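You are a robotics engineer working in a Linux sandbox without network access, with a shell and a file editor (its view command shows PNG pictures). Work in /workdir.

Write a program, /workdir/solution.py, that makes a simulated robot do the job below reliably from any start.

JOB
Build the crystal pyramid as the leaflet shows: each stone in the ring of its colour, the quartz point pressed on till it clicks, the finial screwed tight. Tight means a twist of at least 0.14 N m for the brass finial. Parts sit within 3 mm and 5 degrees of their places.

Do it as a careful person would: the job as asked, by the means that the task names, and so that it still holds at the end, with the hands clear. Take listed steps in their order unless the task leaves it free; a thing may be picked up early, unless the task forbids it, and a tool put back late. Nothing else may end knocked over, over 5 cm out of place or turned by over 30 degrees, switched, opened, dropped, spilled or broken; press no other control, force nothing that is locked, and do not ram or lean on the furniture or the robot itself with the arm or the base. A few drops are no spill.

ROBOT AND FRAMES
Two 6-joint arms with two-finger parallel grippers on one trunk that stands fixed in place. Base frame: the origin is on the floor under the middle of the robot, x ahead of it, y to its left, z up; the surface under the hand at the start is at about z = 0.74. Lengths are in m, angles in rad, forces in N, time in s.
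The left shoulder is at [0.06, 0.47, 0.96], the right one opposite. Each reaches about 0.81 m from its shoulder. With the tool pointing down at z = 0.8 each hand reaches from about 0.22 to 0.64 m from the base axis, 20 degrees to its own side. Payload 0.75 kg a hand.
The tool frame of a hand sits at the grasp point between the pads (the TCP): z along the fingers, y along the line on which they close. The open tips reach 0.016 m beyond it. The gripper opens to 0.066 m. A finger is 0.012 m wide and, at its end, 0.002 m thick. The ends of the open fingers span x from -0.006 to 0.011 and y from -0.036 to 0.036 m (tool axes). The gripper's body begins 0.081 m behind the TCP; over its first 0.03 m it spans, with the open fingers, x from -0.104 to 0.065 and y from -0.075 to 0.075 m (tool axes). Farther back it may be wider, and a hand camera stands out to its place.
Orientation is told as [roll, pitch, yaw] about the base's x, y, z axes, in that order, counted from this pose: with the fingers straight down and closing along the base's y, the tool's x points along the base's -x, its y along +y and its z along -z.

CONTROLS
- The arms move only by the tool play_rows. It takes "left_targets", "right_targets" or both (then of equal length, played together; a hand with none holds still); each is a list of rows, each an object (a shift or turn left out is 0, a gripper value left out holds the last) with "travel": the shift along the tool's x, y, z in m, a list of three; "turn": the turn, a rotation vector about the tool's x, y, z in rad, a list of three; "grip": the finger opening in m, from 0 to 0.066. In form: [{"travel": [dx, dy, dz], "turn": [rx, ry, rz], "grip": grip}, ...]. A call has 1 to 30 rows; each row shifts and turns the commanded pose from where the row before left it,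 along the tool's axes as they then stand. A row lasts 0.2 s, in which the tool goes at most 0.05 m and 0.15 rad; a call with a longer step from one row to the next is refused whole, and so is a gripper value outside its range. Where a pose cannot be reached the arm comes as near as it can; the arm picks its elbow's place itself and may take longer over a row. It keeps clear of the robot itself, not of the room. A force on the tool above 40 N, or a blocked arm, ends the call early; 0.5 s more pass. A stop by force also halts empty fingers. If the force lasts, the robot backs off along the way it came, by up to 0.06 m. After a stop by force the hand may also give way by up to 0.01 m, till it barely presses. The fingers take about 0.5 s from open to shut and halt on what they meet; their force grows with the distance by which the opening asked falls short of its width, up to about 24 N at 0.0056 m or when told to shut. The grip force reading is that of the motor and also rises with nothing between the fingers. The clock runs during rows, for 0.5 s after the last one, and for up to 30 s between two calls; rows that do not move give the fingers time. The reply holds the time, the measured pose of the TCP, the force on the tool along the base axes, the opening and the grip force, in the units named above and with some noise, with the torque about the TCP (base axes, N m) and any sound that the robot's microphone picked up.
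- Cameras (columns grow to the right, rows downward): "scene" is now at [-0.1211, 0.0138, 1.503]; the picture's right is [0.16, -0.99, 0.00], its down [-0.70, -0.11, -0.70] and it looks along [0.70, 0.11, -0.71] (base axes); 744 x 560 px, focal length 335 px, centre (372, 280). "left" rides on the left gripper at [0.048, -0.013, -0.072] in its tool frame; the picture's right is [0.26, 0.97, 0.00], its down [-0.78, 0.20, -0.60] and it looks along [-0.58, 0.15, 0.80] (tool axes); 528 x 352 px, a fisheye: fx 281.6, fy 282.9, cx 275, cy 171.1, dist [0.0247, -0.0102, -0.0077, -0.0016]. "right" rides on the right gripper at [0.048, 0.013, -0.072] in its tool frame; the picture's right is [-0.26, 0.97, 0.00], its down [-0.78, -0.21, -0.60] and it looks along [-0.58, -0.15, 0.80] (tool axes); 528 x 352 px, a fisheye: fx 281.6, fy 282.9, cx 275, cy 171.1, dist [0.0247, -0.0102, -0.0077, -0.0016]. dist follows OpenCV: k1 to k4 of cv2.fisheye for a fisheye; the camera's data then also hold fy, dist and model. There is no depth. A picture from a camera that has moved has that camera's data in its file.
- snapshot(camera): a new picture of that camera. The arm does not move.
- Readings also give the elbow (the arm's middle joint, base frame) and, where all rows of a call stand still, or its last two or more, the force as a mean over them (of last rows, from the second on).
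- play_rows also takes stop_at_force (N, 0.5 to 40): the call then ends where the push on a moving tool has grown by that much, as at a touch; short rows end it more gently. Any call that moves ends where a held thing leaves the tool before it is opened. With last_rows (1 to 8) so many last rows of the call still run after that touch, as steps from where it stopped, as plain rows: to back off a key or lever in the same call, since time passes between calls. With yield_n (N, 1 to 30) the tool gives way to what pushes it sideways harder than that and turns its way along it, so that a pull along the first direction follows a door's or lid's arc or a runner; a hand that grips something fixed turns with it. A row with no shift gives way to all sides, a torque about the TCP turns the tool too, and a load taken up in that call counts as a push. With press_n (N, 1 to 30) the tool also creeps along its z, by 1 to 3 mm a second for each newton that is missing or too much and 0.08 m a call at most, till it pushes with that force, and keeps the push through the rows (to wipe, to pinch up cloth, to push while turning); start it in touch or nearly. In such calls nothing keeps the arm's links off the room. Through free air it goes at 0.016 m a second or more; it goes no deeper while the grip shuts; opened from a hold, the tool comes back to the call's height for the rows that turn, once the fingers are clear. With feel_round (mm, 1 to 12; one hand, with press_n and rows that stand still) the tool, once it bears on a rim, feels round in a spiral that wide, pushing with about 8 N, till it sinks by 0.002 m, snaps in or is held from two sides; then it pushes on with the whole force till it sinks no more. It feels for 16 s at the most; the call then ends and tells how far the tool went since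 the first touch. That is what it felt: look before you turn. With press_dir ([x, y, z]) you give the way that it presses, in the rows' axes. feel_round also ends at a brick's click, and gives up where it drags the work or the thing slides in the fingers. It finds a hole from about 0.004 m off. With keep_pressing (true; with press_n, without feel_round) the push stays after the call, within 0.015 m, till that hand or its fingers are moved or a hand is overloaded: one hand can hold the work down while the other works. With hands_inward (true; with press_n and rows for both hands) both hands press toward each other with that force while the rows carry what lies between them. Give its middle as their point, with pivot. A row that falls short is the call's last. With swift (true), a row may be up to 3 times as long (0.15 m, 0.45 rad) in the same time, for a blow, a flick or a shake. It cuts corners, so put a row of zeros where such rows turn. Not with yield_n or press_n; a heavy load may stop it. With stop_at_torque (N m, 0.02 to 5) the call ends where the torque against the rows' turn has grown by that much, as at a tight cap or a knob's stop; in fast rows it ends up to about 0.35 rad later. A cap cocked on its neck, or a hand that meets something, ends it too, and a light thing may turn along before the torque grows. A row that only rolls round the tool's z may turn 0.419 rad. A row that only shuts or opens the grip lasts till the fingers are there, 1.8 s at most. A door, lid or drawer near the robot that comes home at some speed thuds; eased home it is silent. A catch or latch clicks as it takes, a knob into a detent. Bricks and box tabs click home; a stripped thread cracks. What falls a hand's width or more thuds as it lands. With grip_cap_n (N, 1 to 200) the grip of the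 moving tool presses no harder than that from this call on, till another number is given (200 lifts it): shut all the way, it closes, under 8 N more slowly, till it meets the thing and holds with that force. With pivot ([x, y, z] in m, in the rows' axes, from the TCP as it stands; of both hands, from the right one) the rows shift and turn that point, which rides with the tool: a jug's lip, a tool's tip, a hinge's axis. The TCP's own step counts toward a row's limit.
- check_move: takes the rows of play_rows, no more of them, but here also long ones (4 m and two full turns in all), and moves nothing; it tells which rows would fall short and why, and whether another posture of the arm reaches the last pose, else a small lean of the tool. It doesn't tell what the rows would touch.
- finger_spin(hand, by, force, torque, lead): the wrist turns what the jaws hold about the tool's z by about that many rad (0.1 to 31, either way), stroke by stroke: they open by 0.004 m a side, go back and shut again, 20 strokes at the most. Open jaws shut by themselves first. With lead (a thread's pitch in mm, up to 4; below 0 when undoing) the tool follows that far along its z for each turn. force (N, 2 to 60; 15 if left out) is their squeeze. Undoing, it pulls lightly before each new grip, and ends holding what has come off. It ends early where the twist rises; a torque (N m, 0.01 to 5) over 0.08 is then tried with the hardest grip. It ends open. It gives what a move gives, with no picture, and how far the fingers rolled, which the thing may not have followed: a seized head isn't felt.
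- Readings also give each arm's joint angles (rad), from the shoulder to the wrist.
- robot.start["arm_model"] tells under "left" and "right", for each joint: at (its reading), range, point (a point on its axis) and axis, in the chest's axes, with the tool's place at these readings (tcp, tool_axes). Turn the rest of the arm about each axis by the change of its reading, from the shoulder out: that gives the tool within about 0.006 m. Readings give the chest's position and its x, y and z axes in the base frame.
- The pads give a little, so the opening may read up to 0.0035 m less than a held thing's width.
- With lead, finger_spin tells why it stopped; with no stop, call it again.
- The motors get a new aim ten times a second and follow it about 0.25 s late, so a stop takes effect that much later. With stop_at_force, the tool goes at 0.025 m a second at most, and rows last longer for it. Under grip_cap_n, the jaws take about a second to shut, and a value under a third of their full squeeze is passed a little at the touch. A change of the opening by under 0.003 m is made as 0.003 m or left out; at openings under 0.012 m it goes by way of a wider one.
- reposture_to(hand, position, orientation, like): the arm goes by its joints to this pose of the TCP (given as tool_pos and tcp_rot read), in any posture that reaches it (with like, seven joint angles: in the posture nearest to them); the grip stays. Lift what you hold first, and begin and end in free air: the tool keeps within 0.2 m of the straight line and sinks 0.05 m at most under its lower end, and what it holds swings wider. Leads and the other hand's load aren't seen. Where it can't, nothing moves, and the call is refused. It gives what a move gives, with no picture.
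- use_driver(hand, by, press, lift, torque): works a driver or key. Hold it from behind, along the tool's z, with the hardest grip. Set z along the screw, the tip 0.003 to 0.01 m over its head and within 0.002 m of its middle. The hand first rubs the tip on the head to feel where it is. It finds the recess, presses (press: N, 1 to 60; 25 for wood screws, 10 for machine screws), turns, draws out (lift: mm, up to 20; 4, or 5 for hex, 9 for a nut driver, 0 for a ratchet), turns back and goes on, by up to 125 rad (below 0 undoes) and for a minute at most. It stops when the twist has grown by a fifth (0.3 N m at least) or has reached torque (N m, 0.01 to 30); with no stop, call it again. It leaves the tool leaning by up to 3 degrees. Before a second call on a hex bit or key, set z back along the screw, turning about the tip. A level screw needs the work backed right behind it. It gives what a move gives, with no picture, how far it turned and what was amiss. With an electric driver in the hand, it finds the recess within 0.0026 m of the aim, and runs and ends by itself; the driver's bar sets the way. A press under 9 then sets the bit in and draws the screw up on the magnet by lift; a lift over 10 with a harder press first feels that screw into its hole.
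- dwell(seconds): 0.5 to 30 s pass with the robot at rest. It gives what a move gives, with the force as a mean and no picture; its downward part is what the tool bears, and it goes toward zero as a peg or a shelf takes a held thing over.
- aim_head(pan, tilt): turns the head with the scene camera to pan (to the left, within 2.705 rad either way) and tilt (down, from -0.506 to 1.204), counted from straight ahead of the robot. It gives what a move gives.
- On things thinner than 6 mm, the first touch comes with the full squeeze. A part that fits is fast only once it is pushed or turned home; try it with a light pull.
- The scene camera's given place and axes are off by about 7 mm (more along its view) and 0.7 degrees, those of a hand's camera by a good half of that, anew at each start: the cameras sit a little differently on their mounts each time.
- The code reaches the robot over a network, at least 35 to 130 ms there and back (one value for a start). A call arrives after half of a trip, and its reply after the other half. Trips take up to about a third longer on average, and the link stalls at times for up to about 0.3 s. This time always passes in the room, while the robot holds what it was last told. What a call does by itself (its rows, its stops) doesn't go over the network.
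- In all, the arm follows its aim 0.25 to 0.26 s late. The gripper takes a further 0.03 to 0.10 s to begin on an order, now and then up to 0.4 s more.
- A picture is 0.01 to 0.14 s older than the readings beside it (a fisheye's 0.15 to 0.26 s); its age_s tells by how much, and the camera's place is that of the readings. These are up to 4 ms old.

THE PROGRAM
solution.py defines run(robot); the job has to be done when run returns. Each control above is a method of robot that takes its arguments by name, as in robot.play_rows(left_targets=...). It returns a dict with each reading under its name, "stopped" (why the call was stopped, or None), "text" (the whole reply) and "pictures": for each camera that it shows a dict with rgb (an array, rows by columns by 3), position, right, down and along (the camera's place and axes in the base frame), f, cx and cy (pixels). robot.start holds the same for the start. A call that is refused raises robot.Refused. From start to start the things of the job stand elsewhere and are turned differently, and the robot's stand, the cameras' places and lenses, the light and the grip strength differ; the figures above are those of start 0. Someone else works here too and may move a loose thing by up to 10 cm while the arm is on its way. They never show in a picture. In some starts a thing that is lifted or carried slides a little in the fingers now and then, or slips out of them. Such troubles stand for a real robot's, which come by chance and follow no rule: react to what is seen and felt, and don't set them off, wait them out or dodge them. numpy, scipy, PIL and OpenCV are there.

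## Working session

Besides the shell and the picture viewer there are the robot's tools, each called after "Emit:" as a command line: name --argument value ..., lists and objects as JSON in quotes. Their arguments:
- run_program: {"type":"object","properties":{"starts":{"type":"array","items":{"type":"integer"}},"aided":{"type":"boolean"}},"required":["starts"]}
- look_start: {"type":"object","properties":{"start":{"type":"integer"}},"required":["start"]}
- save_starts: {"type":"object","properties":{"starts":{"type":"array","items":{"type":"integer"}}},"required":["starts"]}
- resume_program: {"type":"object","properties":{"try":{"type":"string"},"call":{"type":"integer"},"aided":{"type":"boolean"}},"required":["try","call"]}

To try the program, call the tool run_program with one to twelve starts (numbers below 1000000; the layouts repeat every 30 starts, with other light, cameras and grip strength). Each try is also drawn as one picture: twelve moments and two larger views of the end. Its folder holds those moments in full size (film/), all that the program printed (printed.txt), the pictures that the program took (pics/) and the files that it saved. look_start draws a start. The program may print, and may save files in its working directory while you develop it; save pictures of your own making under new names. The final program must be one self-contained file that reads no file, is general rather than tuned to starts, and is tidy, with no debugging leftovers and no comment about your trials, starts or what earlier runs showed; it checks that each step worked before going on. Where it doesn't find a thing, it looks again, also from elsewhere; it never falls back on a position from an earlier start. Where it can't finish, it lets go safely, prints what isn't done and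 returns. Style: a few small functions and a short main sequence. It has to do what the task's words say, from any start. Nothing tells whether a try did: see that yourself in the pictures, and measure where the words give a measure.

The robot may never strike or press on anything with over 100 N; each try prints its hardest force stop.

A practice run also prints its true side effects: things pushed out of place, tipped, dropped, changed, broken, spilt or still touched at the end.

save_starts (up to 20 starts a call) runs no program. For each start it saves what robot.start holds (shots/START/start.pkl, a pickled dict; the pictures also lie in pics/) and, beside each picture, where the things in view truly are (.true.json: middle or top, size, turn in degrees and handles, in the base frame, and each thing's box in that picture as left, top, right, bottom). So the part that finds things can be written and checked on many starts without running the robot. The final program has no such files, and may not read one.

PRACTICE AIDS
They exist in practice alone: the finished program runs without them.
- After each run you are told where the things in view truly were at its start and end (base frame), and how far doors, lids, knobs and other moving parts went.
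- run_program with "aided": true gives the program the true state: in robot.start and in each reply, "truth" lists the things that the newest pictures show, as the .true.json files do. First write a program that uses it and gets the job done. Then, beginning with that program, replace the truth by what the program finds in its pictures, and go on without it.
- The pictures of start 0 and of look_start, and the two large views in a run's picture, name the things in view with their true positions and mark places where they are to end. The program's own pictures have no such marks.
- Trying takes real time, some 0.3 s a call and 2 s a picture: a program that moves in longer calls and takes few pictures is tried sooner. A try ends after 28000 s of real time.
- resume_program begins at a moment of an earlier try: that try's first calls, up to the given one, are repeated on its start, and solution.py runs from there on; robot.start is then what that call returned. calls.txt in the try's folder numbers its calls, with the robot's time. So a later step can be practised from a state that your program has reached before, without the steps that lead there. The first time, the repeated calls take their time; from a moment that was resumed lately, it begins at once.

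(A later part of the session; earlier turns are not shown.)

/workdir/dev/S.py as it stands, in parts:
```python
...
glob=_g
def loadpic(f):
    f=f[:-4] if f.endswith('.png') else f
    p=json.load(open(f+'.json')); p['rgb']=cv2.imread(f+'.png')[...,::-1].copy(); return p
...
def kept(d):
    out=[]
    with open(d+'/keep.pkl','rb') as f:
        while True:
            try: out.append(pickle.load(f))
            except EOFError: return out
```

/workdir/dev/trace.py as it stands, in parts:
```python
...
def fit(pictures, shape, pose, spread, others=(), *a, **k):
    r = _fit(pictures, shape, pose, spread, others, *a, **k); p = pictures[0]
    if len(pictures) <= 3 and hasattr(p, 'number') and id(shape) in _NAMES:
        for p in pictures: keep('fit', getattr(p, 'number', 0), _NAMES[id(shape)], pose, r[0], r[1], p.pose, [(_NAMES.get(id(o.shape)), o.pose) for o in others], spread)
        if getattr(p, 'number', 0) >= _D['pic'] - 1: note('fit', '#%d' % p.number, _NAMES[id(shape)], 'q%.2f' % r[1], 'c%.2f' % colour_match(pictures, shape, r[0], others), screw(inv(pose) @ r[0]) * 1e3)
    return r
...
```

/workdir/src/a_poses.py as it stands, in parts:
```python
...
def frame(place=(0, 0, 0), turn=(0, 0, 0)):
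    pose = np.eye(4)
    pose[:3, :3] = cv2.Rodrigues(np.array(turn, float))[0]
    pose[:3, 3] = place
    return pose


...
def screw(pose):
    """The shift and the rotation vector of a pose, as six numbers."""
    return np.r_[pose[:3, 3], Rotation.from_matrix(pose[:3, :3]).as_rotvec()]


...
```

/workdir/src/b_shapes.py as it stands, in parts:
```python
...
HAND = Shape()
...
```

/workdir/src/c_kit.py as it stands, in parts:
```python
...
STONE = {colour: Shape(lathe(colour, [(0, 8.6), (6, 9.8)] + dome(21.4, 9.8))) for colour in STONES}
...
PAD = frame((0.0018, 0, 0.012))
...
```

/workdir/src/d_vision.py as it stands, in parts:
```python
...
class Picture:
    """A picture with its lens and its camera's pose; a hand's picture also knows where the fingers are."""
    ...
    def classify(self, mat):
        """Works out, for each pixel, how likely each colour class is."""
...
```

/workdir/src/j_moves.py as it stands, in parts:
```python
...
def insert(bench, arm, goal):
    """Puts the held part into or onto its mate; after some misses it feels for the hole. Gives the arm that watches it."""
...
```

View /tmp/v.png

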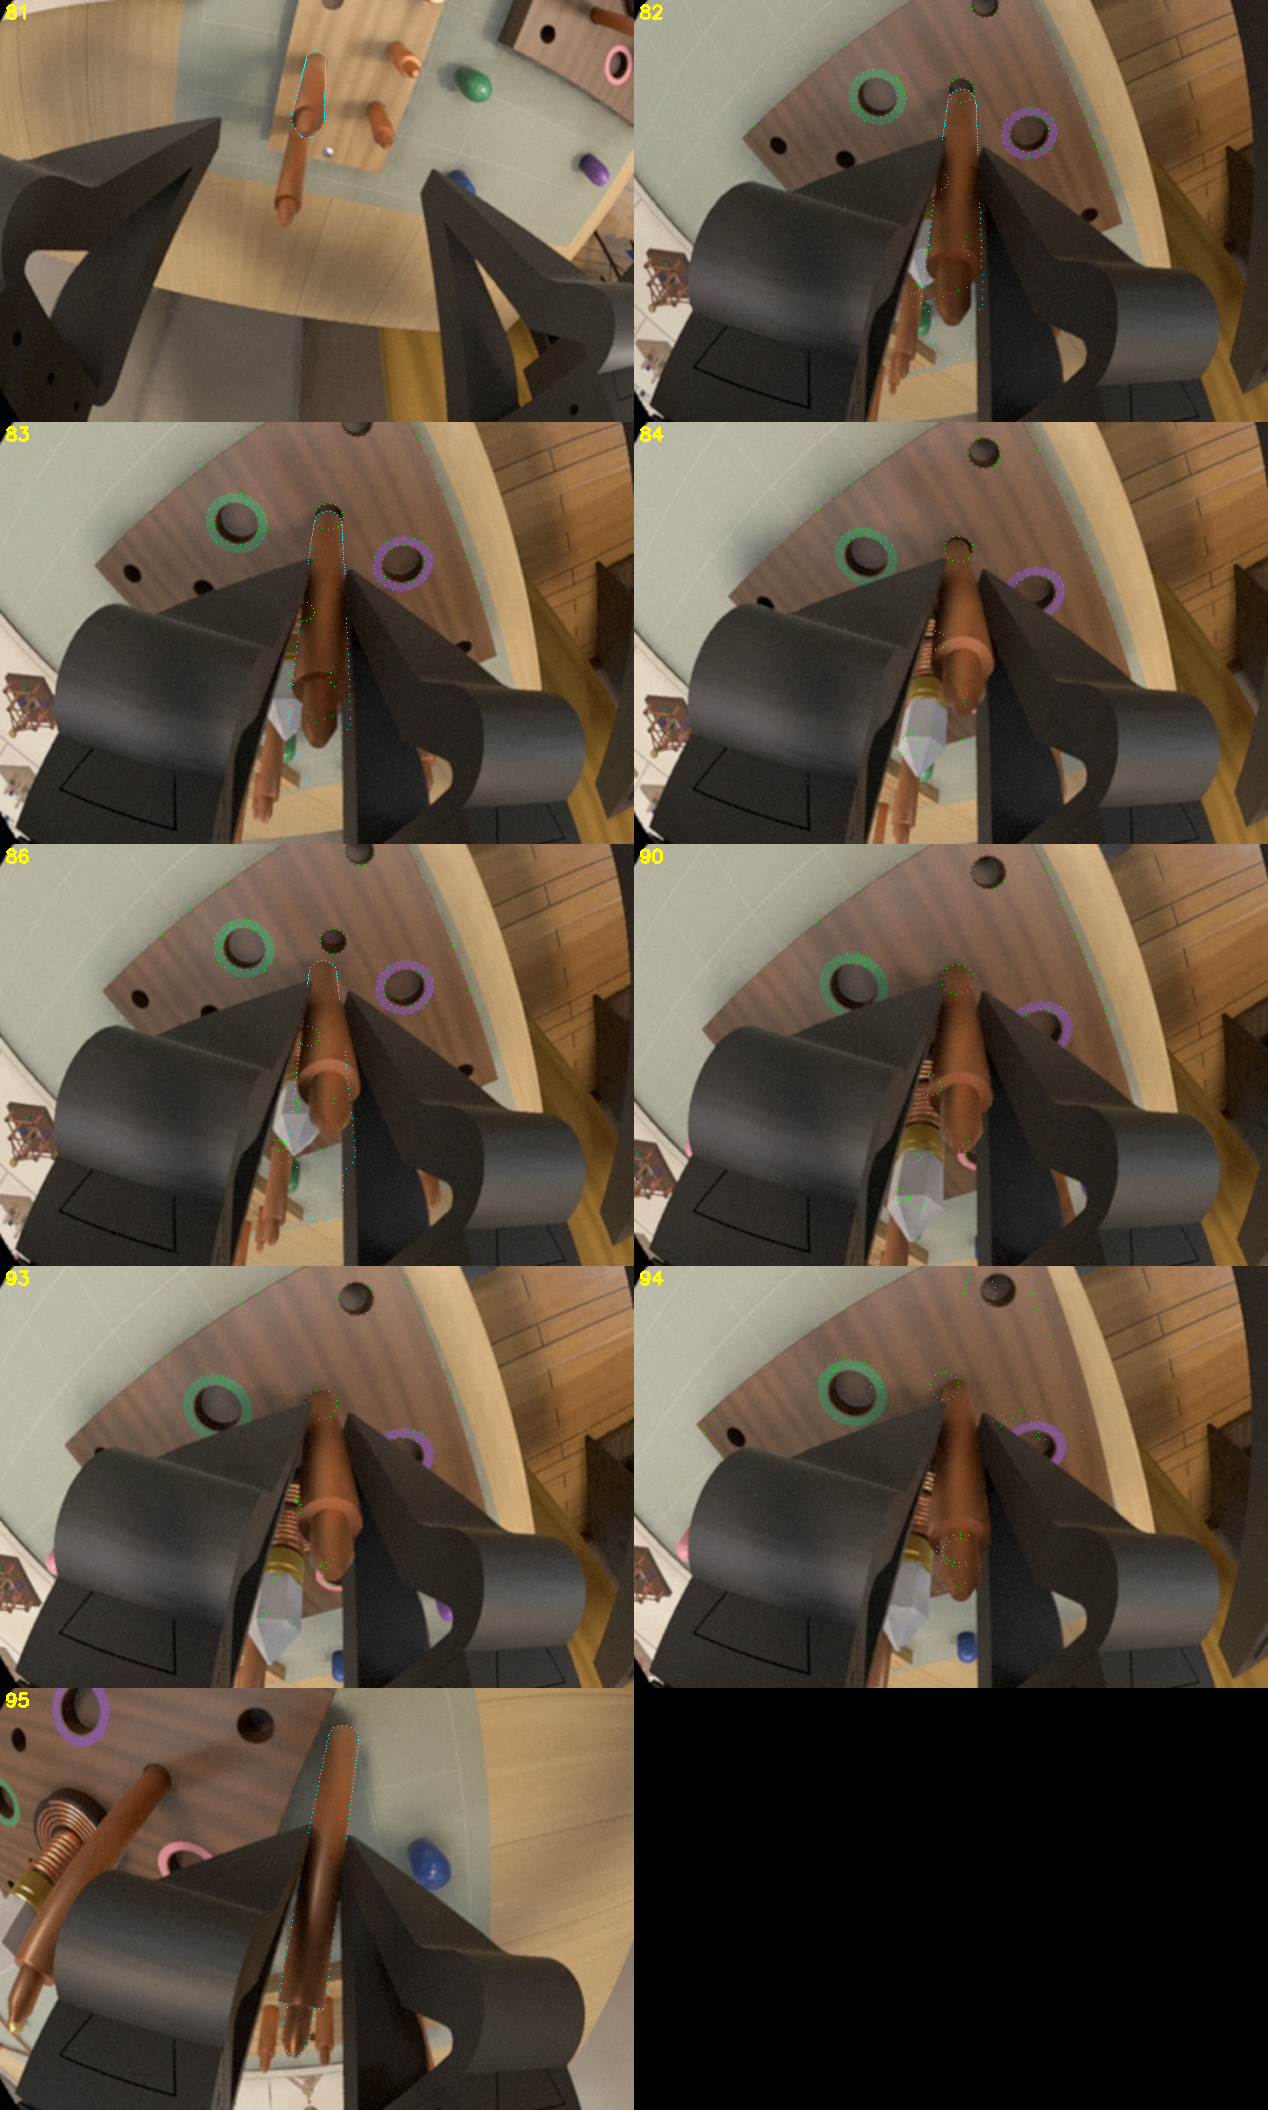

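```bash
cd /workdir && cat dev/pv.py; cat > dev/held.py <<'E'
"""collects the in-hand fits: held(run) -> list of (dir, number, picture, shape name, first guess, result, quality, others, tool pose)"""
import sys; sys.path.insert(0,'/workdir/dev')
from S import *
def shape_of(n): return STONE[n] if n in STONE else globals()[n]
class O:
    def __init__(s,n,p): s.shape,s.pose=(HAND if n=='HAND' else shape_of(n)),p
def picture_of(d,P):
    _,num,call,side,pose,mount,opening,mat,joints=P
    f=d+'/pics/%03d_%s'%(call,'left' if side>0 else 'right')
    p=Picture(loadpic(f),pose,mount,opening); p.classify(mat); p.side=side; return p
def held(d):
    K=kept(d); pics={k[1]:k for k in K if k[0]=='pic'}
    for k in K:
        if k[0]=='fit' and abs(k[8][1]-0.0003)<1e-9 and abs(k[8][0]-0.001)<1e-9: yield k,pics[k[1]]
if __name__=='__main__':
    import collections
    Q=collections.defaultdict(list)
    for d in sorted(glob.glob('/workdir/runs/01[57]_start*')):
        for k,P in held(d): Q[k[2]].append((k[5],d[-12:],k[1]))
    for n,q in Q.items():
        v=np.array([x[0] for x in q]); print(n,len(v),np.percentile(v,[0,2,5,10,25,50,90]))
E
python3 dev/held.py
```

```text
"""pv.py run numbers... : draws traced fits on the hand pictures"""
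import sys; sys.path.insert(0,'/workdir/dev')
from S import *
SH={k:v for k,v in globals().items() if isinstance(v,Shape)}; SH.update(STONE)
def pics_of(d):
    K=kept(d); files=sorted(f for f in glob.glob(d+'/pics/*.png') if 'scene' not in f and not f.split('/')[-1].startswith('000'))
    files.sort(key=lambda f:int(f.split('/')[-1].split('_')[0]))
    P={k[1]:k for k in K if k[0]=='pic'}; F={}
    for k in K:
        if k[0]=='fit': F.setdefault(k[1],[]).append(k)
    return files,P,F,K
def getpic(files,P,n,classify=True):
    _,num,call,side,pose,mount,opening,mat,joints=P[n]; p=Picture(loadpic(files[n-1]),pose,mount,opening); p.joints=joints; p.side=side
    if mat is not None and classify: p.classify(mat)
    return p
if __name__=='__main__':
    d='/workdir/runs/'+sys.argv[1]; files,P,F,K=pics_of(d); ims=[]; opts=dict(a.split('=') for a in sys.argv[2:] if '=' in a)
    sc=float(opts.get('s',1.5)); box=int(opts.get('box',0))
    for n in [int(a) for a in sys.argv[2:] if '=' not in a]:
        p=getpic(files,P,n,False); last={}
        for f in F.get(n,[]):
            if f[2] not in last or f[5]>last[f[2]][5]-0.02: last[f[2]]=f
            p.pose=f[6]
        items=[(SH[k],f[4]) for k,f in last.items() if not(box and k=='PLINTH' and len(last)>1)]
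        im=draw(p,[] if 'raw' in opts and not box else items,box or None,sc,gamma=float(opts.get('g',0.8))); cv2.putText(im,str(n),(5,18),0,0.6,(0,255,255),2); ims.append(im)
    grid(ims,'/tmp/v.png',int(opts.get('c',2)))
purple 78 [0.62 0.63 0.66 0.69 0.75 0.79 0.87]
SPINDLE 51 [0.4  0.49 0.51 0.55 0.64 0.68 0.82]
DISC 61 [0.67 0.69 0.73 0.74 0.77 0.8  0.89]
COIL 56 [0.49 0.57 0.63 0.67 0.7  0.74 0.82]
QUARTZ 75 [0.16 0.19 0.27 0.5  0.66 0.71 0.78]
TALL_POST 202 [0.16 0.41 0.5  0.68 0.76 0.83 0.89]
blue 58 [0.68 0.68 0.69 0.7  0.77 0.81 0.87]
pink 59 [0.42 0.59 0.6  0.67 0.74 0.79 0.84]
green 40 [0.66 0.68 0.69 0.69 0.75 0.78 0.86]
SHORT_POST 160 [0.49 0.54 0.56 0.6  0.65 0.73 0.81]
PYRAMID 41 [0.66 0.68 0.69 0.7  0.75 0.77 0.83]
FINIAL 52 [0.73 0.74 0.74 0.75 0.79 0.84 0.89]
TIE 4 [0.66 0.66 0.67 0.68 0.71 0.74 0.78]
```

```bash
cd /workdir && cat > dev/held_eval.py <<'E'
import sys; sys.path.insert(0,'/workdir/dev')
from held import *
snug=[0.001, 0.0003, 0.0015, 0.006, 0.04, 0.01]
D=sorted(glob.glob('/workdir/runs/01[57]_start*'))[int(sys.argv[1])::2]
for d in D:
    for k,P in held(d):
        if k[5]>0.62: continue
        p=picture_of(d,P); sh=shape_of(k[2]); prior=k[3]; others=[O(n,q) for n,q in k[7] if n]
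        pads=inv(prior)@p.pose@inv(p.mount)@PAD; R=[]; t0=time.time()
        for turn in (0,-0.15,0.15,-0.3,0.3,-0.55,0.55):
            for dz in (0,0.006):
                st=prior@pads@frame((0,0,dz),(0,turn,0))@inv(pads)
                pose,q,_=fit([p],sh,st,np.hypot(snug,[0.004,0,0.006,0,0.12,0]),others,(18,12,8,6,4,3,2,2),pads)
                R.append((q,turn,dz,screw(inv(prior@pads)@pose@pads)*1e3))
        b=max(R,key=lambda r:r[0])
        print(d[-12:],k[1],k[2],'q%.2f'%k[5],'-> q%.2f'%b[0],b[1],b[2],b[3].round(1),'n',sum(r[0]>b[0]-0.03 for r in R),'%.1fs'%(time.time()-t0),flush=True)
E
(python3 dev/held_eval.py 0 > /tmp/a.txt & python3 dev/held_eval.py 1 > /tmp/b.txt; wait); cat /tmp/a.txt /tmp/b.txt | sed -E 's/ +/ /g' | sort | awk '{a=substr($4,2); b=substr($6,2); if (b-a>0.06 || b<0.5) print}' | cut -c1-140; cat /tmp/a.txt /tmp/b.txt | wc -l
```

```text
015_start106 41 SPINDLE q0.55 -> q0.62 -0.15 0.006 [ 3. 0. 5.5 0.2 -282.9 0.2] n 3 0.6s
1Traceback (most recent call last):
  File "/workdir/dev/held_eval.py", line 8, in <module>
    p=picture_of(d,P); sh=shape_of(k[2]); prior=k[3]; others=[O(n,q) for n,q in k[7] if n]
  File "/workdir/dev/held.py", line 10, in picture_of
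    p=Picture(loadpic(f),pose,mount,opening); p.classify(mat); p.side=side; return p
              ~~~~~~~^^^
  File "/workdir/dev/S.py", line 7, in loadpic
    p=json.load(open(f+'.json')); p['rgb']=cv2.imread(f+'.png')[...,::-1].copy(); return p
                ~~~~^^^^^^^^^^^
FileNotFoundError: [Errno 2] No such file or directory: '/workdir/runs/015_start103/pics/211_left.json'
Traceback (most recent call last):
  File "/workdir/dev/held_eval.py", line 8, in <module>
    p=picture_of(d,P); sh=shape_of(k[2]); prior=k[3]; others=[O(n,q) for n,q in k[7] if n]
  File "/workdir/dev/held.py", line 10, in picture_of
    p=Picture(loadpic(f),pose,mount,opening); p.classify(mat); p.side=side; return p
              ~~~~~~~^^^
  File "/workdir/dev/S.py", line 7, in loadpic
    p=json.load(open(f+'.json')); p['rgb']=cv2.imread(f+'.png')[...,::-1].copy(); return p
                ~~~~^^^^^^^^^^^
FileNotFoundError: [Errno 2] No such file or directory: '/workdir/runs/015_start106/pics/221_left.json'
```

```bash
cd /workdir && python3 - <<'E'
s=open('dev/held.py').read()
s=s.replace("""    f=d+'/pics/%03d_%s'%(call,'left' if side>0 else 'right')
""","""    files=sorted((f for f in glob.glob(d+'/pics/*.png') if 'scene' not in f and not f.split('/')[-1].startswith('000')),key=lambda f:int(f.split('/')[-1].split('_')[0])); f=files[num-1]
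""")
open('dev/held.py','w').write(s)
E
(python3 dev/held_eval.py 0 > /tmp/a.txt & python3 dev/held_eval.py 1 > /tmp/b.txt; wait); cat /tmp/a.txt /tmp/b.txt | sed -E 's/ +/ /g' | sort | awk '{a=substr($4,2); b=substr($6,2); if (b-a>0.06 || b<0.5) print}' | cut -c1-140; cat /tmp/a.txt /tmp/b.txt | wc -l
```

```text
/015_start90 98 SHORT_POST q0.59 -> q0.83 0.15 0 [-1. 0.1 -2.9 -1.1 20.6 -0.1] n 2 0.8s
/015_start91 103 QUARTZ q0.19 -> q0.59 -0.55 0.006 [ -0.1 -0.2 11.7 0.1 -585.6 -1.2] n 1 0.7s
/015_start91 120 QUARTZ q0.19 -> q0.46 -0.55 0 [ -0.2 0. -0.5 -0.2 -606.8 0.3] n 1 0.9s
/015_start91 136 QUARTZ q0.33 -> q0.57 -0.15 0 [ 4.4 -0.1 -0.4 -0.2 -301. -0.3] n 2 0.9s
/015_start91 137 QUARTZ q0.46 -> q0.67 0 0 [ 1.9 0.1 -2.7 -0.4 -70.3 -2.1] n 2 1.0s
/015_start91 71 QUARTZ q0.40 -> q0.62 -0.55 0 [ 1.5 -0.1 -2.1 -1.3 -663.2 -0.3] n 3 0.6s
/015_start91 87 QUARTZ q0.28 -> q0.51 0.3 0.006 [ 0.5 0. 3.3 0.3 372. 0.5] n 2 0.7s
/015_start92 84 TALL_POST q0.58 -> q0.91 0 0.006 [ -2.9 -0.1 11.3 -2.5 -32.6 -1.2] n 1 0.9s
/015_start92 86 TALL_POST q0.16 -> q0.82 -0.3 0 [ 1.1 -0.1 -2.3 0.8 -297. 0.7] n 1 1.0s
/015_start92 87 TALL_POST q0.45 -> q0.71 -0.3 0.006 [ 4.9 -0. 7.5 -0.2 -185.6 -0.2] n 1 0.9s
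/015_start95 37 SPINDLE q0.59 -> q0.71 -0.3 0 [ -2.7 0.1 -1.9 0.1 -368.8 0.2] n 1 0.7s
/015_start95 49 QUARTZ q0.60 -> q0.71 -0.55 0 [ -10.2 -0.1 6.5 -1. -667.8 -0.9] n 1 0.6s
/015_start95 50 QUARTZ q0.60 -> q0.75 -0.55 0 [ -5.2 0. 2.8 -0.6 -709.3 -0.5] n 2 0.5s
/015_start95 92 pink q0.59 -> q0.67 0 0 [ 0.9 -0.1 -0.6 0.8 50.2 -0.1] n 4 1.0s
/015_start99 71 pink q0.60 -> q0.69 0 0 [ 0.8 -0.1 -2.9 -0. 80.2 -0. ] n 5 0.7s
/015_start99 83 SHORT_POST q0.51 -> q0.61 -0.3 0 [ -2.4 -0. -2. -1.9 -132.4 0.6] n 1 0.9s
015_start103 100 pink q0.61 -> q0.75 0.15 0.006 [ -0.3 0.1 -0.8 0.4 111.1 -0.7] n 4 0.9s
015_start103 48 QUARTZ q0.56 -> q0.65 0.3 0.006 [ -5.1 0.1 7.2 -0.9 316.2 -0.1] n 1 0.8s
015_start106 41 SPINDLE q0.55 -> q0.77 0 0 [-2.5 -0.1 1.1 0.1 55.7 -0.1] n 7 0.8s
015_start106 52 QUARTZ q0.61 -> q0.69 0 0 [ -1.7 0.1 0.4 -0.1 -69. -0. ] n 3 0.6s
015_start106 54 QUARTZ q0.24 -> q0.77 0.55 0.006 [ 0.5 -0.1 -2. -3.8 827.9 0.6] n 1 0.8s
015_start106 70 QUARTZ q0.16 -> q0.37 0.15 0.006 [-3.4 -0.1 11.8 0.1 86.9 -0.7] n 2 0.9s
015_start114 38 SPINDLE q0.55 -> q0.62 -0.55 0.006 [ -2.5 -0. 6.3 -0.2 -615.1 -0. ] n 5 0.8s
015_start114 85 SHORT_POST q0.60 -> q0.69 0.15 0.006 [-0.6 0.1 0.9 -1.7 -1.7 0.1] n 1 0.9s
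015_start118 111 pink q0.42 -> q0.68 -0.55 0 [ 1.7 -0.4 1.3 -0.3 -564.6 1. ] n 1 0.6s
015_start118 94 pink q0.59 -> q0.73 0.15 0 [ -0. -0.1 0.6 0.2 162.3 -0.3] n 2 0.7s
017_start123 40 SPINDLE q0.40 -> q0.53 -0.55 0 [ -6.5 -0. -2.2 -0.1 -443.4 -0.1] n 1 0.8s
017_start124 82 TALL_POST q0.46 -> q0.55 -0.15 0 [ 0.4 -0.1 7.3 -3.9 9.5 -0.1] n 4 0.9s
017_start124 83 TALL_POST q0.50 -> q0.67 -0.15 0 [ 0.4 -0.1 7.3 -3.8 8.6 -0.1] n 4 1.0s
017_start124 85 TALL_POST q0.41 -> q0.77 -0.3 0.006 [ -1.9 -0.2 6.8 -5. -204.5 -0.4] n 2 1.0s
017_start124 86 TALL_POST q0.39 -> q0.71 -0.3 0.006 [ -1.6 -0.3 6. -3.8 -204.7 -0.1] n 3 1.0s
017_start124 88 TALL_POST q0.43 -> q0.71 -0.15 0.006 [ 1.2 -0.2 10.5 0.1 -81.3 1.1] n 1 1.0s
017_start124 89 TALL_POST q0.53 -> q0.79 -0.15 0.006 [ 1.1 -0.2 10.7 0.1 -80.3 1. ] n 3 1.0s
017_start124 91 TALL_POST q0.42 -> q0.65 -0.15 0 [ 1.9 -0.2 7.6 6.8 -53.4 3.5] n 4 1.0s
017_start124 92 TALL_POST q0.51 -> q0.78 -0.15 0.006 [ 1.2 -0.1 8.7 -1.1 -88.4 0.1] n 4 0.8s
017_start124 95 TALL_POST q0.26 -> q0.80 0.3 0.006 [ 4.1 -0. 6.1 -5.1 593.5 0.1] n 3 0.7s
017_start126 34 SPINDLE q0.51 -> q0.76 -0.55 0 [ -4.1 -0. -0.1 -0. -421.7 -0. ] n 1 0.8s
017_start126 99 purple q0.62 -> q0.82 0.15 0.006 [ -0. 0.4 0.7 -1.9 143.5 1.7] n 1 1.0s
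017_start127 80 TALL_POST q0.36 -> q0.47 -0.3 0.006 [ -0.2 -0.2 19.7 0.5 -96.3 0.1] n 1 1.0s
017_start127 81 TALL_POST q0.53 -> q0.87 -0.3 0.006 [ 0.7 -0.2 18.8 6.1 -22.3 1.1] n 1 1.0s
017_start128 73 QUARTZ q0.61 -> q0.69 0 0.006 [-2. 0. 2.6 -1.2 65.3 -0. ] n 1 0.9s
017_start128 88 TALL_POST q0.59 -> q0.68 0.15 0 [ -0.1 -0.1 -2.7 1.8 -25.8 -2. ] n 2 0.9s
017_start130 120 SHORT_POST q0.57 -> q0.63 -0.55 0.006 [ -7.2 0. 4. 0. -607.3 0. ] n 1 0.9s
017_start131 67 QUARTZ q0.58 -> q0.68 0.15 0 [ 1.7 0.1 2. 0.4 125.2 0. ] n 3 0.9s
017_start131 83 TALL_POST q0.59 -> q0.66 0.15 0 [ 0.1 0. 1.7 5.8 -25.6 -0.4] n 3 1.0s
017_start132 61 TALL_POST q0.43 -> q0.74 -0.15 0 [ 0.6 -0. -1.5 -1.4 -126.6 -0.8] n 2 1.0s
017_start134 111 SHORT_POST q0.49 -> q0.72 0 0 [ 1.8 0.2 0.9 -4.8 107.5 -0.4] n 2 0.9s
017_start134 122 SHORT_POST q0.54 -> q0.62 -0.55 0 [ -1.1 -0. 3.7 -0.3 -544.4 -0.2] n 2 0.8s
017_start134 123 SHORT_POST q0.54 -> q0.68 0.15 0 [ -1.5 -0.1 1.2 3. -41.2 0. ] n 5 0.5s
017_start137 41 SPINDLE q0.60 -> q0.72 -0.3 0 [ -3.5 0.1 -0.7 -0.1 -325.5 -0.1] n 2 0.5s
017_start138 27 COIL q0.49 -> q0.86 0 0.006 [ 3.6 0. 2. -0.1 0.9 -0.1] n 4 0.7s
75
```

```bash
cd /workdir && ls && wc -l src/*
```

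```text
__pycache__
dev
old
pics
runs
shots
solution.py
src
start0
   89 src/a_poses.py
  163 src/b_shapes.py
  105 src/c_kit.py
  174 src/d_vision.py
   68 src/e_survey.py
  195 src/f_arm.py
   76 src/g_calib.py
  187 src/h_bench.py
  166 src/i_plan.py
  291 src/j_moves.py
  194 src/k_job.py
 1708 total
```

```bash
cd /workdir && cat src/j_moves*.py
```

```text
# ---------------------------------------------------------------------------------------------- getting about and looking

def way_across(bench, arm, goal, opening):
    """The lowest poses that lead from over the hand to over a goal: straight, or else by a way farther from the table's end."""
    space, floor = Space(arm, bench.obstacles(arm.load), opening), TABLE + 0.06 * (norm(goal[:2, 3] - arm.pose[:2, 3]) > 0.06)
    tree, lowest = KDTree(space.points), carry(arm.hold, arm.load.shape.skin[::3]) if arm.load else PAD[None, :3, 3]

    def free(joints, least_room):
        pose = arm.pose_at(joints)
        points = carry(pose, lowest)
        return min(space.gaps(pose).min(), tree.query(points)[0].min(), points[:, 2].min() - floor) > 0.022 and arm.room(joints) > least_room

    for inward, level in itertools.product((0, 0.12), np.arange(0.78, 1.14, 0.015)):
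        up, over = (raised(pose, max(level - pose[2, 3], 0)) for pose in (arm.pose, goal))
        aside = [frame((0, -inward * arm.side, 0)) @ pose for pose in (up, over) if inward]
        stops = [arm.joints_for(arm.within_reach(pose)) for pose in (up, *aside, over)]
        least_room = min(arm.room(stops[0]), arm.room(stops[-1]), 0.006) - 0.002
        if all(free(joints, least_room) for start, end in zip(stops, stops[1:]) for joints in arm.arc(start, end)):
            return [up, *aside, over]
    raise Trouble('there is no free way')


def travel(bench, arm, goal, opening=None):
    """Goes up, across and down to a pose."""
    up, *across = way_across(bench, arm, goal, max(opening or 0, arm.opening))
    if up[2, 3] > arm.pose[2, 3]:
        arm.plumb(up)
    for pose in across:
        arm.sweep(arm.within_reach(pose), opening)
    if across[-1][2, 3] > goal[2, 3]:
        arm.plumb(raised(goal, max(arm.pose[2, 3] - goal[2, 3] - 0.004, 0)), 0.004)
        arm.plumb(goal)


def park(bench, arm):
    if norm(arm.pose[:3, 3] - arm.rest_pose()[:3, 3]) > 0.04:
        travel(bench, arm, arm.rest_pose())


def look_from(bench, arm, pose):
    park(bench, bench.other(arm))
    travel(bench, arm, pose, OPEN)
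    return arm.picture()


def clear_views(bench, arm, target, heights):
    space = Space(arm, bench.obstacles(), OPEN)
    return [view for view in views_of(arm, target, heights) if min(space.gaps(view).min(), arm.room(arm.joints_for(view))) > 0.025]


def look_around(bench):
    """Pictures of the whole table from both hands and from the head."""
    pictures = []
    for arm in bench.arms:
        for x, y in ((0.3, 0.36), (0.6, 0.38), (0.58, 0.1), (0.3, 0.1)):
            pictures += [look_from(bench, arm, view) for view in clear_views(bench, arm, np.array([x, y * arm.side, TABLE]), (1.0,))[:1]]
        park(bench, arm)
    return pictures + [bench.head_picture()]


def look_at(bench, thing, count):
    """Close pictures of a thing from several sides."""
    target = thing.skin.mean(0)
    for arm, height in itertools.product(bench.arms[::1 if target[1] > -0.05 else -1], (0.08, 0.12, 0.17, 0.22)):
        views = clear_views(bench, arm, target, (target[2] + height + (0.08 if thing.shape.blocks else 0),))
        if len(views) >= 3 * count:
            return [look_from(bench, arm, view) for view in most_unlike(arm, views[:8 * count], count)]
    return []


def lookout(bench, arm, part, pose):
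    """The lowest pose behind a grasp at which the open hand is clear of the part and of all else."""
    space, back = Space(arm, bench.obstacles(), OPEN), pose[:3, 2] * (0.6, 0.6, 1) / pose[2, 2]
    rise = part.skin[:, 2].max() + 0.025 - (pose @ PAD)[2, 3]
    while rise < 0.25 and min(space.gaps(frame(rise * back) @ pose).min(), arm.room(arm.joints_for(frame(rise * back) @ pose))) < 0.015:
        rise += 0.01
    return arm.within_reach(frame(rise * back) @ pose)


# ---------------------------------------------------------------------------------------------- taking and placing

STROKE, FIRM_TWIST = 2.1, 0.17


def pick(bench, arm, part, grasp):
    """Looks at a part from close by, and takes hold of it."""
    planned = part.pose @ grasp
    part.shunned.append(planned)
    picture = look_from(bench, arm, lookout(bench, arm, part, planned))
    if part.seated:
        bench.spot_plinth(picture)
        bench.check_seat(part, [picture])
    else:
        bench.spot(part, [picture])
        part.last_rest = part.pose
    if part.pose is None or norm(screw(inv(planned) @ part.pose @ grasp) * (1, 1, 1, 0.06, 0.06, 0.06)) > 0.012:
        raise Trouble(f'the {part.name} has moved')
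    goal = part.pose @ grasp
    arm.glide(raised(goal, arm.pose[2, 3] - goal[2, 3]), part.width + SPARE_TO_TAKE)
    arm.plumb(raised(goal, part.skin[:, 2].max() + 0.012 - (goal @ PAD)[2, 3]), 0.006)
    for gap in (0.005, 0, 0):
        if arm.pose[2, 3] - goal[2, 3] > gap + 0.001 and arm.touch(raised(goal, gap), 12 if gap else 8):
            break
    if arm.pose[2, 3] - goal[2, 3] > 0.005:
        raise Trouble(f'the fingers do not get down to the {part.name}')
    arm.grip(0)
    if not -0.0055 < arm.opening - part.width < 0.003:
        arm.grip(max(arm.opening, part.width) + SPARE_TO_LEAVE)
        raise Trouble(f'the {part.name} is not in the fingers')
    off = screw(inv(arm.pose @ PAD) @ goal @ PAD) * (1, 0, 1, 0, 1, 0)
    arm.load, arm.heard = part, ''
    arm.hold = arm.first_hold = PAD @ frame(off[:3], off[3:]) @ inv(grasp @ PAD)


def lift(bench, plan, part):
    pick(bench, plan.arm, part, plan.grasp)
    plan.arm.plumb(raised(plan.arm.pose, 0.02), 0.004)


def check_load(bench, arm, picture):
    """Sees how the held part sits in the fingers: as it was taken, or shifted and turned between them."""
    part, pads = arm.load, inv(arm.first_hold) @ PAD
    own = picture.mount is arm.mount
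    others, snug = bench.things(part) + ([] if own else [arm]), [0.001, 0.0003, 0.0015, 0.006, 0.04, 0.01] if own else [0.003] * 3 + [0.06] * 3
    pose, quality, _ = fit([picture], part.shape, arm.pose @ arm.first_hold, snug, others, (12, 8, 6, 4, 3, 2, 2), pads)
    slid, better, _ = fit([picture], part.shape, part.pose, np.hypot(snug, [0.004, 0, 0.008, 0, 0.25, 0]), others, (26, 18, 12, 8, 6, 4, 3, 2, 2), pads)
    if better > max(quality + 0.08, 0.45):
        pose, quality, arm.first_hold = slid, better, inv(arm.pose) @ slid
    if quality > 0.4:
        part.pose, arm.hold = pose, inv(arm.pose) @ pose


def let_go(bench, arm):
    """Opens the fingers and withdraws to where the camera sees the part."""
    part, arm.load = arm.load, None
    arm.grip(arm.opening + 0.0014 + SPARE_TO_LEAVE)
    view = lookout(bench, arm, part, arm.pose)
    arm.plumb(raised(arm.pose, view[2, 3] - arm.pose[2, 3]), 0.01)
    arm.glide(view, OPEN)


def set_down(bench, arm, goal):
    """Rests the held part on the table."""
    part = arm.load
    travel(bench, arm, raised(goal, 0.025) @ inv(arm.hold))
    check_load(bench, arm, arm.picture())
    arm.plumb(raised(goal, 0.008) @ inv(arm.hold), 0.005)
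    arm.touch(raised(goal, -0.004) @ inv(arm.hold), 6)
    part.pose = part.last_rest = frame((part.pose - goal)[:3, 3] * (1, 1, 0)) @ goal
    let_go(bench, arm)
    bench.spot(part, [arm.picture()])


def clear_way(planner, plan, route):
    parts, reserved = planner.in_the_way(plan, route)
    for part in parts:
        ferry(planner.bench, part, reserved)


def ferry(bench, part, reserved=()):
    """Moves a part to a handier place on the table; unless it is making way itself, others make way for it."""
    planner = Planner(bench, part, np.inf if reserved else TOLL, reserved)
    plan = planner.ferrying()
    if plan is NO_PLAN:
        raise Trouble(f'the {part.name} cannot be reached')
    if not reserved:
        clear_way(planner, plan, [plan.goal])
    lift(bench, plan, part)
    set_down(bench, plan.arm, plan.goal)


def put_aside(bench, arm):
    """Frees a hand of what it holds."""
    if arm.load and (arm.load is bench.plinth or arm.load.seated):
        let_go(bench, arm)
    elif arm.load:
        park(bench, bench.other(arm))
        plan = Planner(bench, arm.load).resting({arm: [(0, inv(arm.hold), inv(arm.hold))]})
        set_down(bench, arm, arm.load.last_rest if plan is NO_PLAN else plan.goal)


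def post_watcher(bench, arm):
    """Brings the other hand's camera to where it sees the plinth and this hand's load, and gives that arm."""
    watcher, holder = bench.other(arm), KDTree(carry(arm.pose, HAND.skin)[:, :2])
    for view in clear_views(bench, watcher, carry(bench.plinth.pose, np.array([0, 0, 0.05])), (0.92, 0.96)):
        if holder.query(carry(view, HAND.skin)[:, :2])[0].min() > 0.07:
            travel(bench, watcher, view, OPEN)
            return watcher
    raise Trouble('there is no place to watch from')


def aim(bench, arm, watcher, place):
    """Looks at the held part and its mate, and gives the tool pose at which the part is home."""
    part, picture = arm.load, watcher.picture()
    plinth = bench.spot_plinth(picture)
    check_load(bench, arm, picture)
    goal = plinth @ place
    if part.shape is FINIAL:
        goal[:3, 3] = bench.finial_seat(plinth, [picture])[:3, 3]
    home = goal @ inv(arm.hold)
    if norm(goal[:2, 3] - part.pose[:2, 3]) > 0.025 or arm.slack(home) < 0.03:
        raise Trouble(f'the place of the {part.name} is out of reach')
    if Space(arm, bench.obstacles(part), part.width).gaps(home).min() < 0:
        raise Trouble(f'the {part.name} sits askew in the fingers')
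    return home


def lower(arm, home):
    """Lowers the held part till it rests. Once it has entered its mate, a rub is not taken for the bottom."""
    depth = arm.load.depth
    if not arm.touch(raised(home, depth + 0.002)):
        arm.touch(raised(home, -0.005))
    height = arm.pose[2, 3] - home[2, 3]
    if 0.003 < height < depth - 0.003 and arm.load.shape is not FINIAL:
        arm.touch(raised(arm.pose, -height - 0.005), 12)


def has_entered(bench, arm, watcher, home):
    """Tells whether all of the held part is well into its mate."""
    part, seated = arm.load, carry(home @ arm.hold, arm.load.shape.skin)
    if watcher is not arm:
        check_load(bench, arm, watcher.picture())
    return (part.skin - seated)[:, 2].max() < (0.0085 if part.shape is FINIAL else min(part.depth / 2, 0.007))


def check_landing(bench, arm):
    """Sees how a round part sits in the fingers while it stands on the rim of its mate, which tells its distance too."""
    part, picture = arm.load, arm.picture()
    drop = (bench.spot_plinth(picture) @ part.seat)[2, 3] + part.depth - part.pose[2, 3]
    if abs(drop) < 0.003:
        spread = [0.0015, 0.0015, 0.0002, 0.02, 0.02, 0.01]
        pose, quality, _ = fit([picture], part.shape, raised(part.pose, drop), spread, bench.things(part), (12, 8, 6, 4, 3, 2, 2))
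        if quality > 0.4:
            arm.hold = arm.first_hold = inv(arm.pose) @ pose


def insert(bench, arm, goal):
    """Puts the held part into or onto its mate; after some misses it feels for the hole. Gives the arm that watches it."""
    part, place = arm.load, inv(bench.plinth.pose) @ goal
    part.shunned.append(goal @ inv(arm.hold))
    if part.shape is FINIAL:
        place = place @ yawed(STROKE - arm.side * arm.joints_for(goal @ inv(arm.hold))[5])
    travel(bench, arm, raised(bench.plinth.pose @ place, part.depth + 0.024) @ inv(arm.hold))
    watcher = post_watcher(bench, arm) if part.shape is TIE else arm
    for misses in range(6):
        for gap in (0.013, 0.006):
            home = aim(bench, arm, watcher, place)
            arm.plumb(raised(home, part.depth + gap), 0.004)
        lower(arm, home)
        if misses >= 2 and part.shape not in (TIE, *STONE.values()) and not has_entered(bench, arm, watcher, home):
            arm.feel()
        if has_entered(bench, arm, watcher, home):
            part.seated = True
            return watcher
        if part.order > 4:
            check_landing(bench, arm)
        arm.plumb(raised(arm.pose, home[2, 3] + part.depth + 0.022 - arm.pose[2, 3]), 0.005)
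    raise Trouble(f'the {part.name} does not go home')


def click_home(arm):
    """Presses the quartz point down, and tells whether it clicked."""
    for force, wobble in ((26, 0), (30, 0.004), (32, 0.007)):
        if 'snap' not in arm.heard:
            arm.push(force, wobble)
    arm.grip(arm.load.width + SPARE_TO_LEAVE)
    return 'snap' in arm.heard


def screw_tight(bench, arm):
    """Screws the finial on stroke by stroke, and tells whether it came down on the frame and twice withstood a firm twist."""
    part, gap, withstood = arm.load, 0.005, 0
    for _ in range(20):
        resisted = 'torque' in (arm.roll(-STROKE, stop_at_torque=FIRM_TWIST) or '')
        arm.grip(part.width + SPARE_TO_TAKE)
        picture = arm.picture()
        seat = bench.finial_seat(bench.spot_plinth(picture), [picture])
        pose = bench.near_seat(part, raised(seat, gap), [picture], 0.0001)
        if pose is None:
            return False
        gap = pose[2, 3] - seat[2, 3]
        withstood = withstood + 1 if resisted and gap < 0.002 else 0
        if withstood == 2:
            return True
        arm.plumb(raised(arm.pose, 0.008), 0.004)
        arm.roll(STROKE)
        arm.plumb(pointing(heading(-arm.pose[:, 0]), 0, pose[:3, 3] + (0, 0, part.pinch[2] + PAD[2, 3])), 0.003)
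        arm.grip(0)
    return False
```

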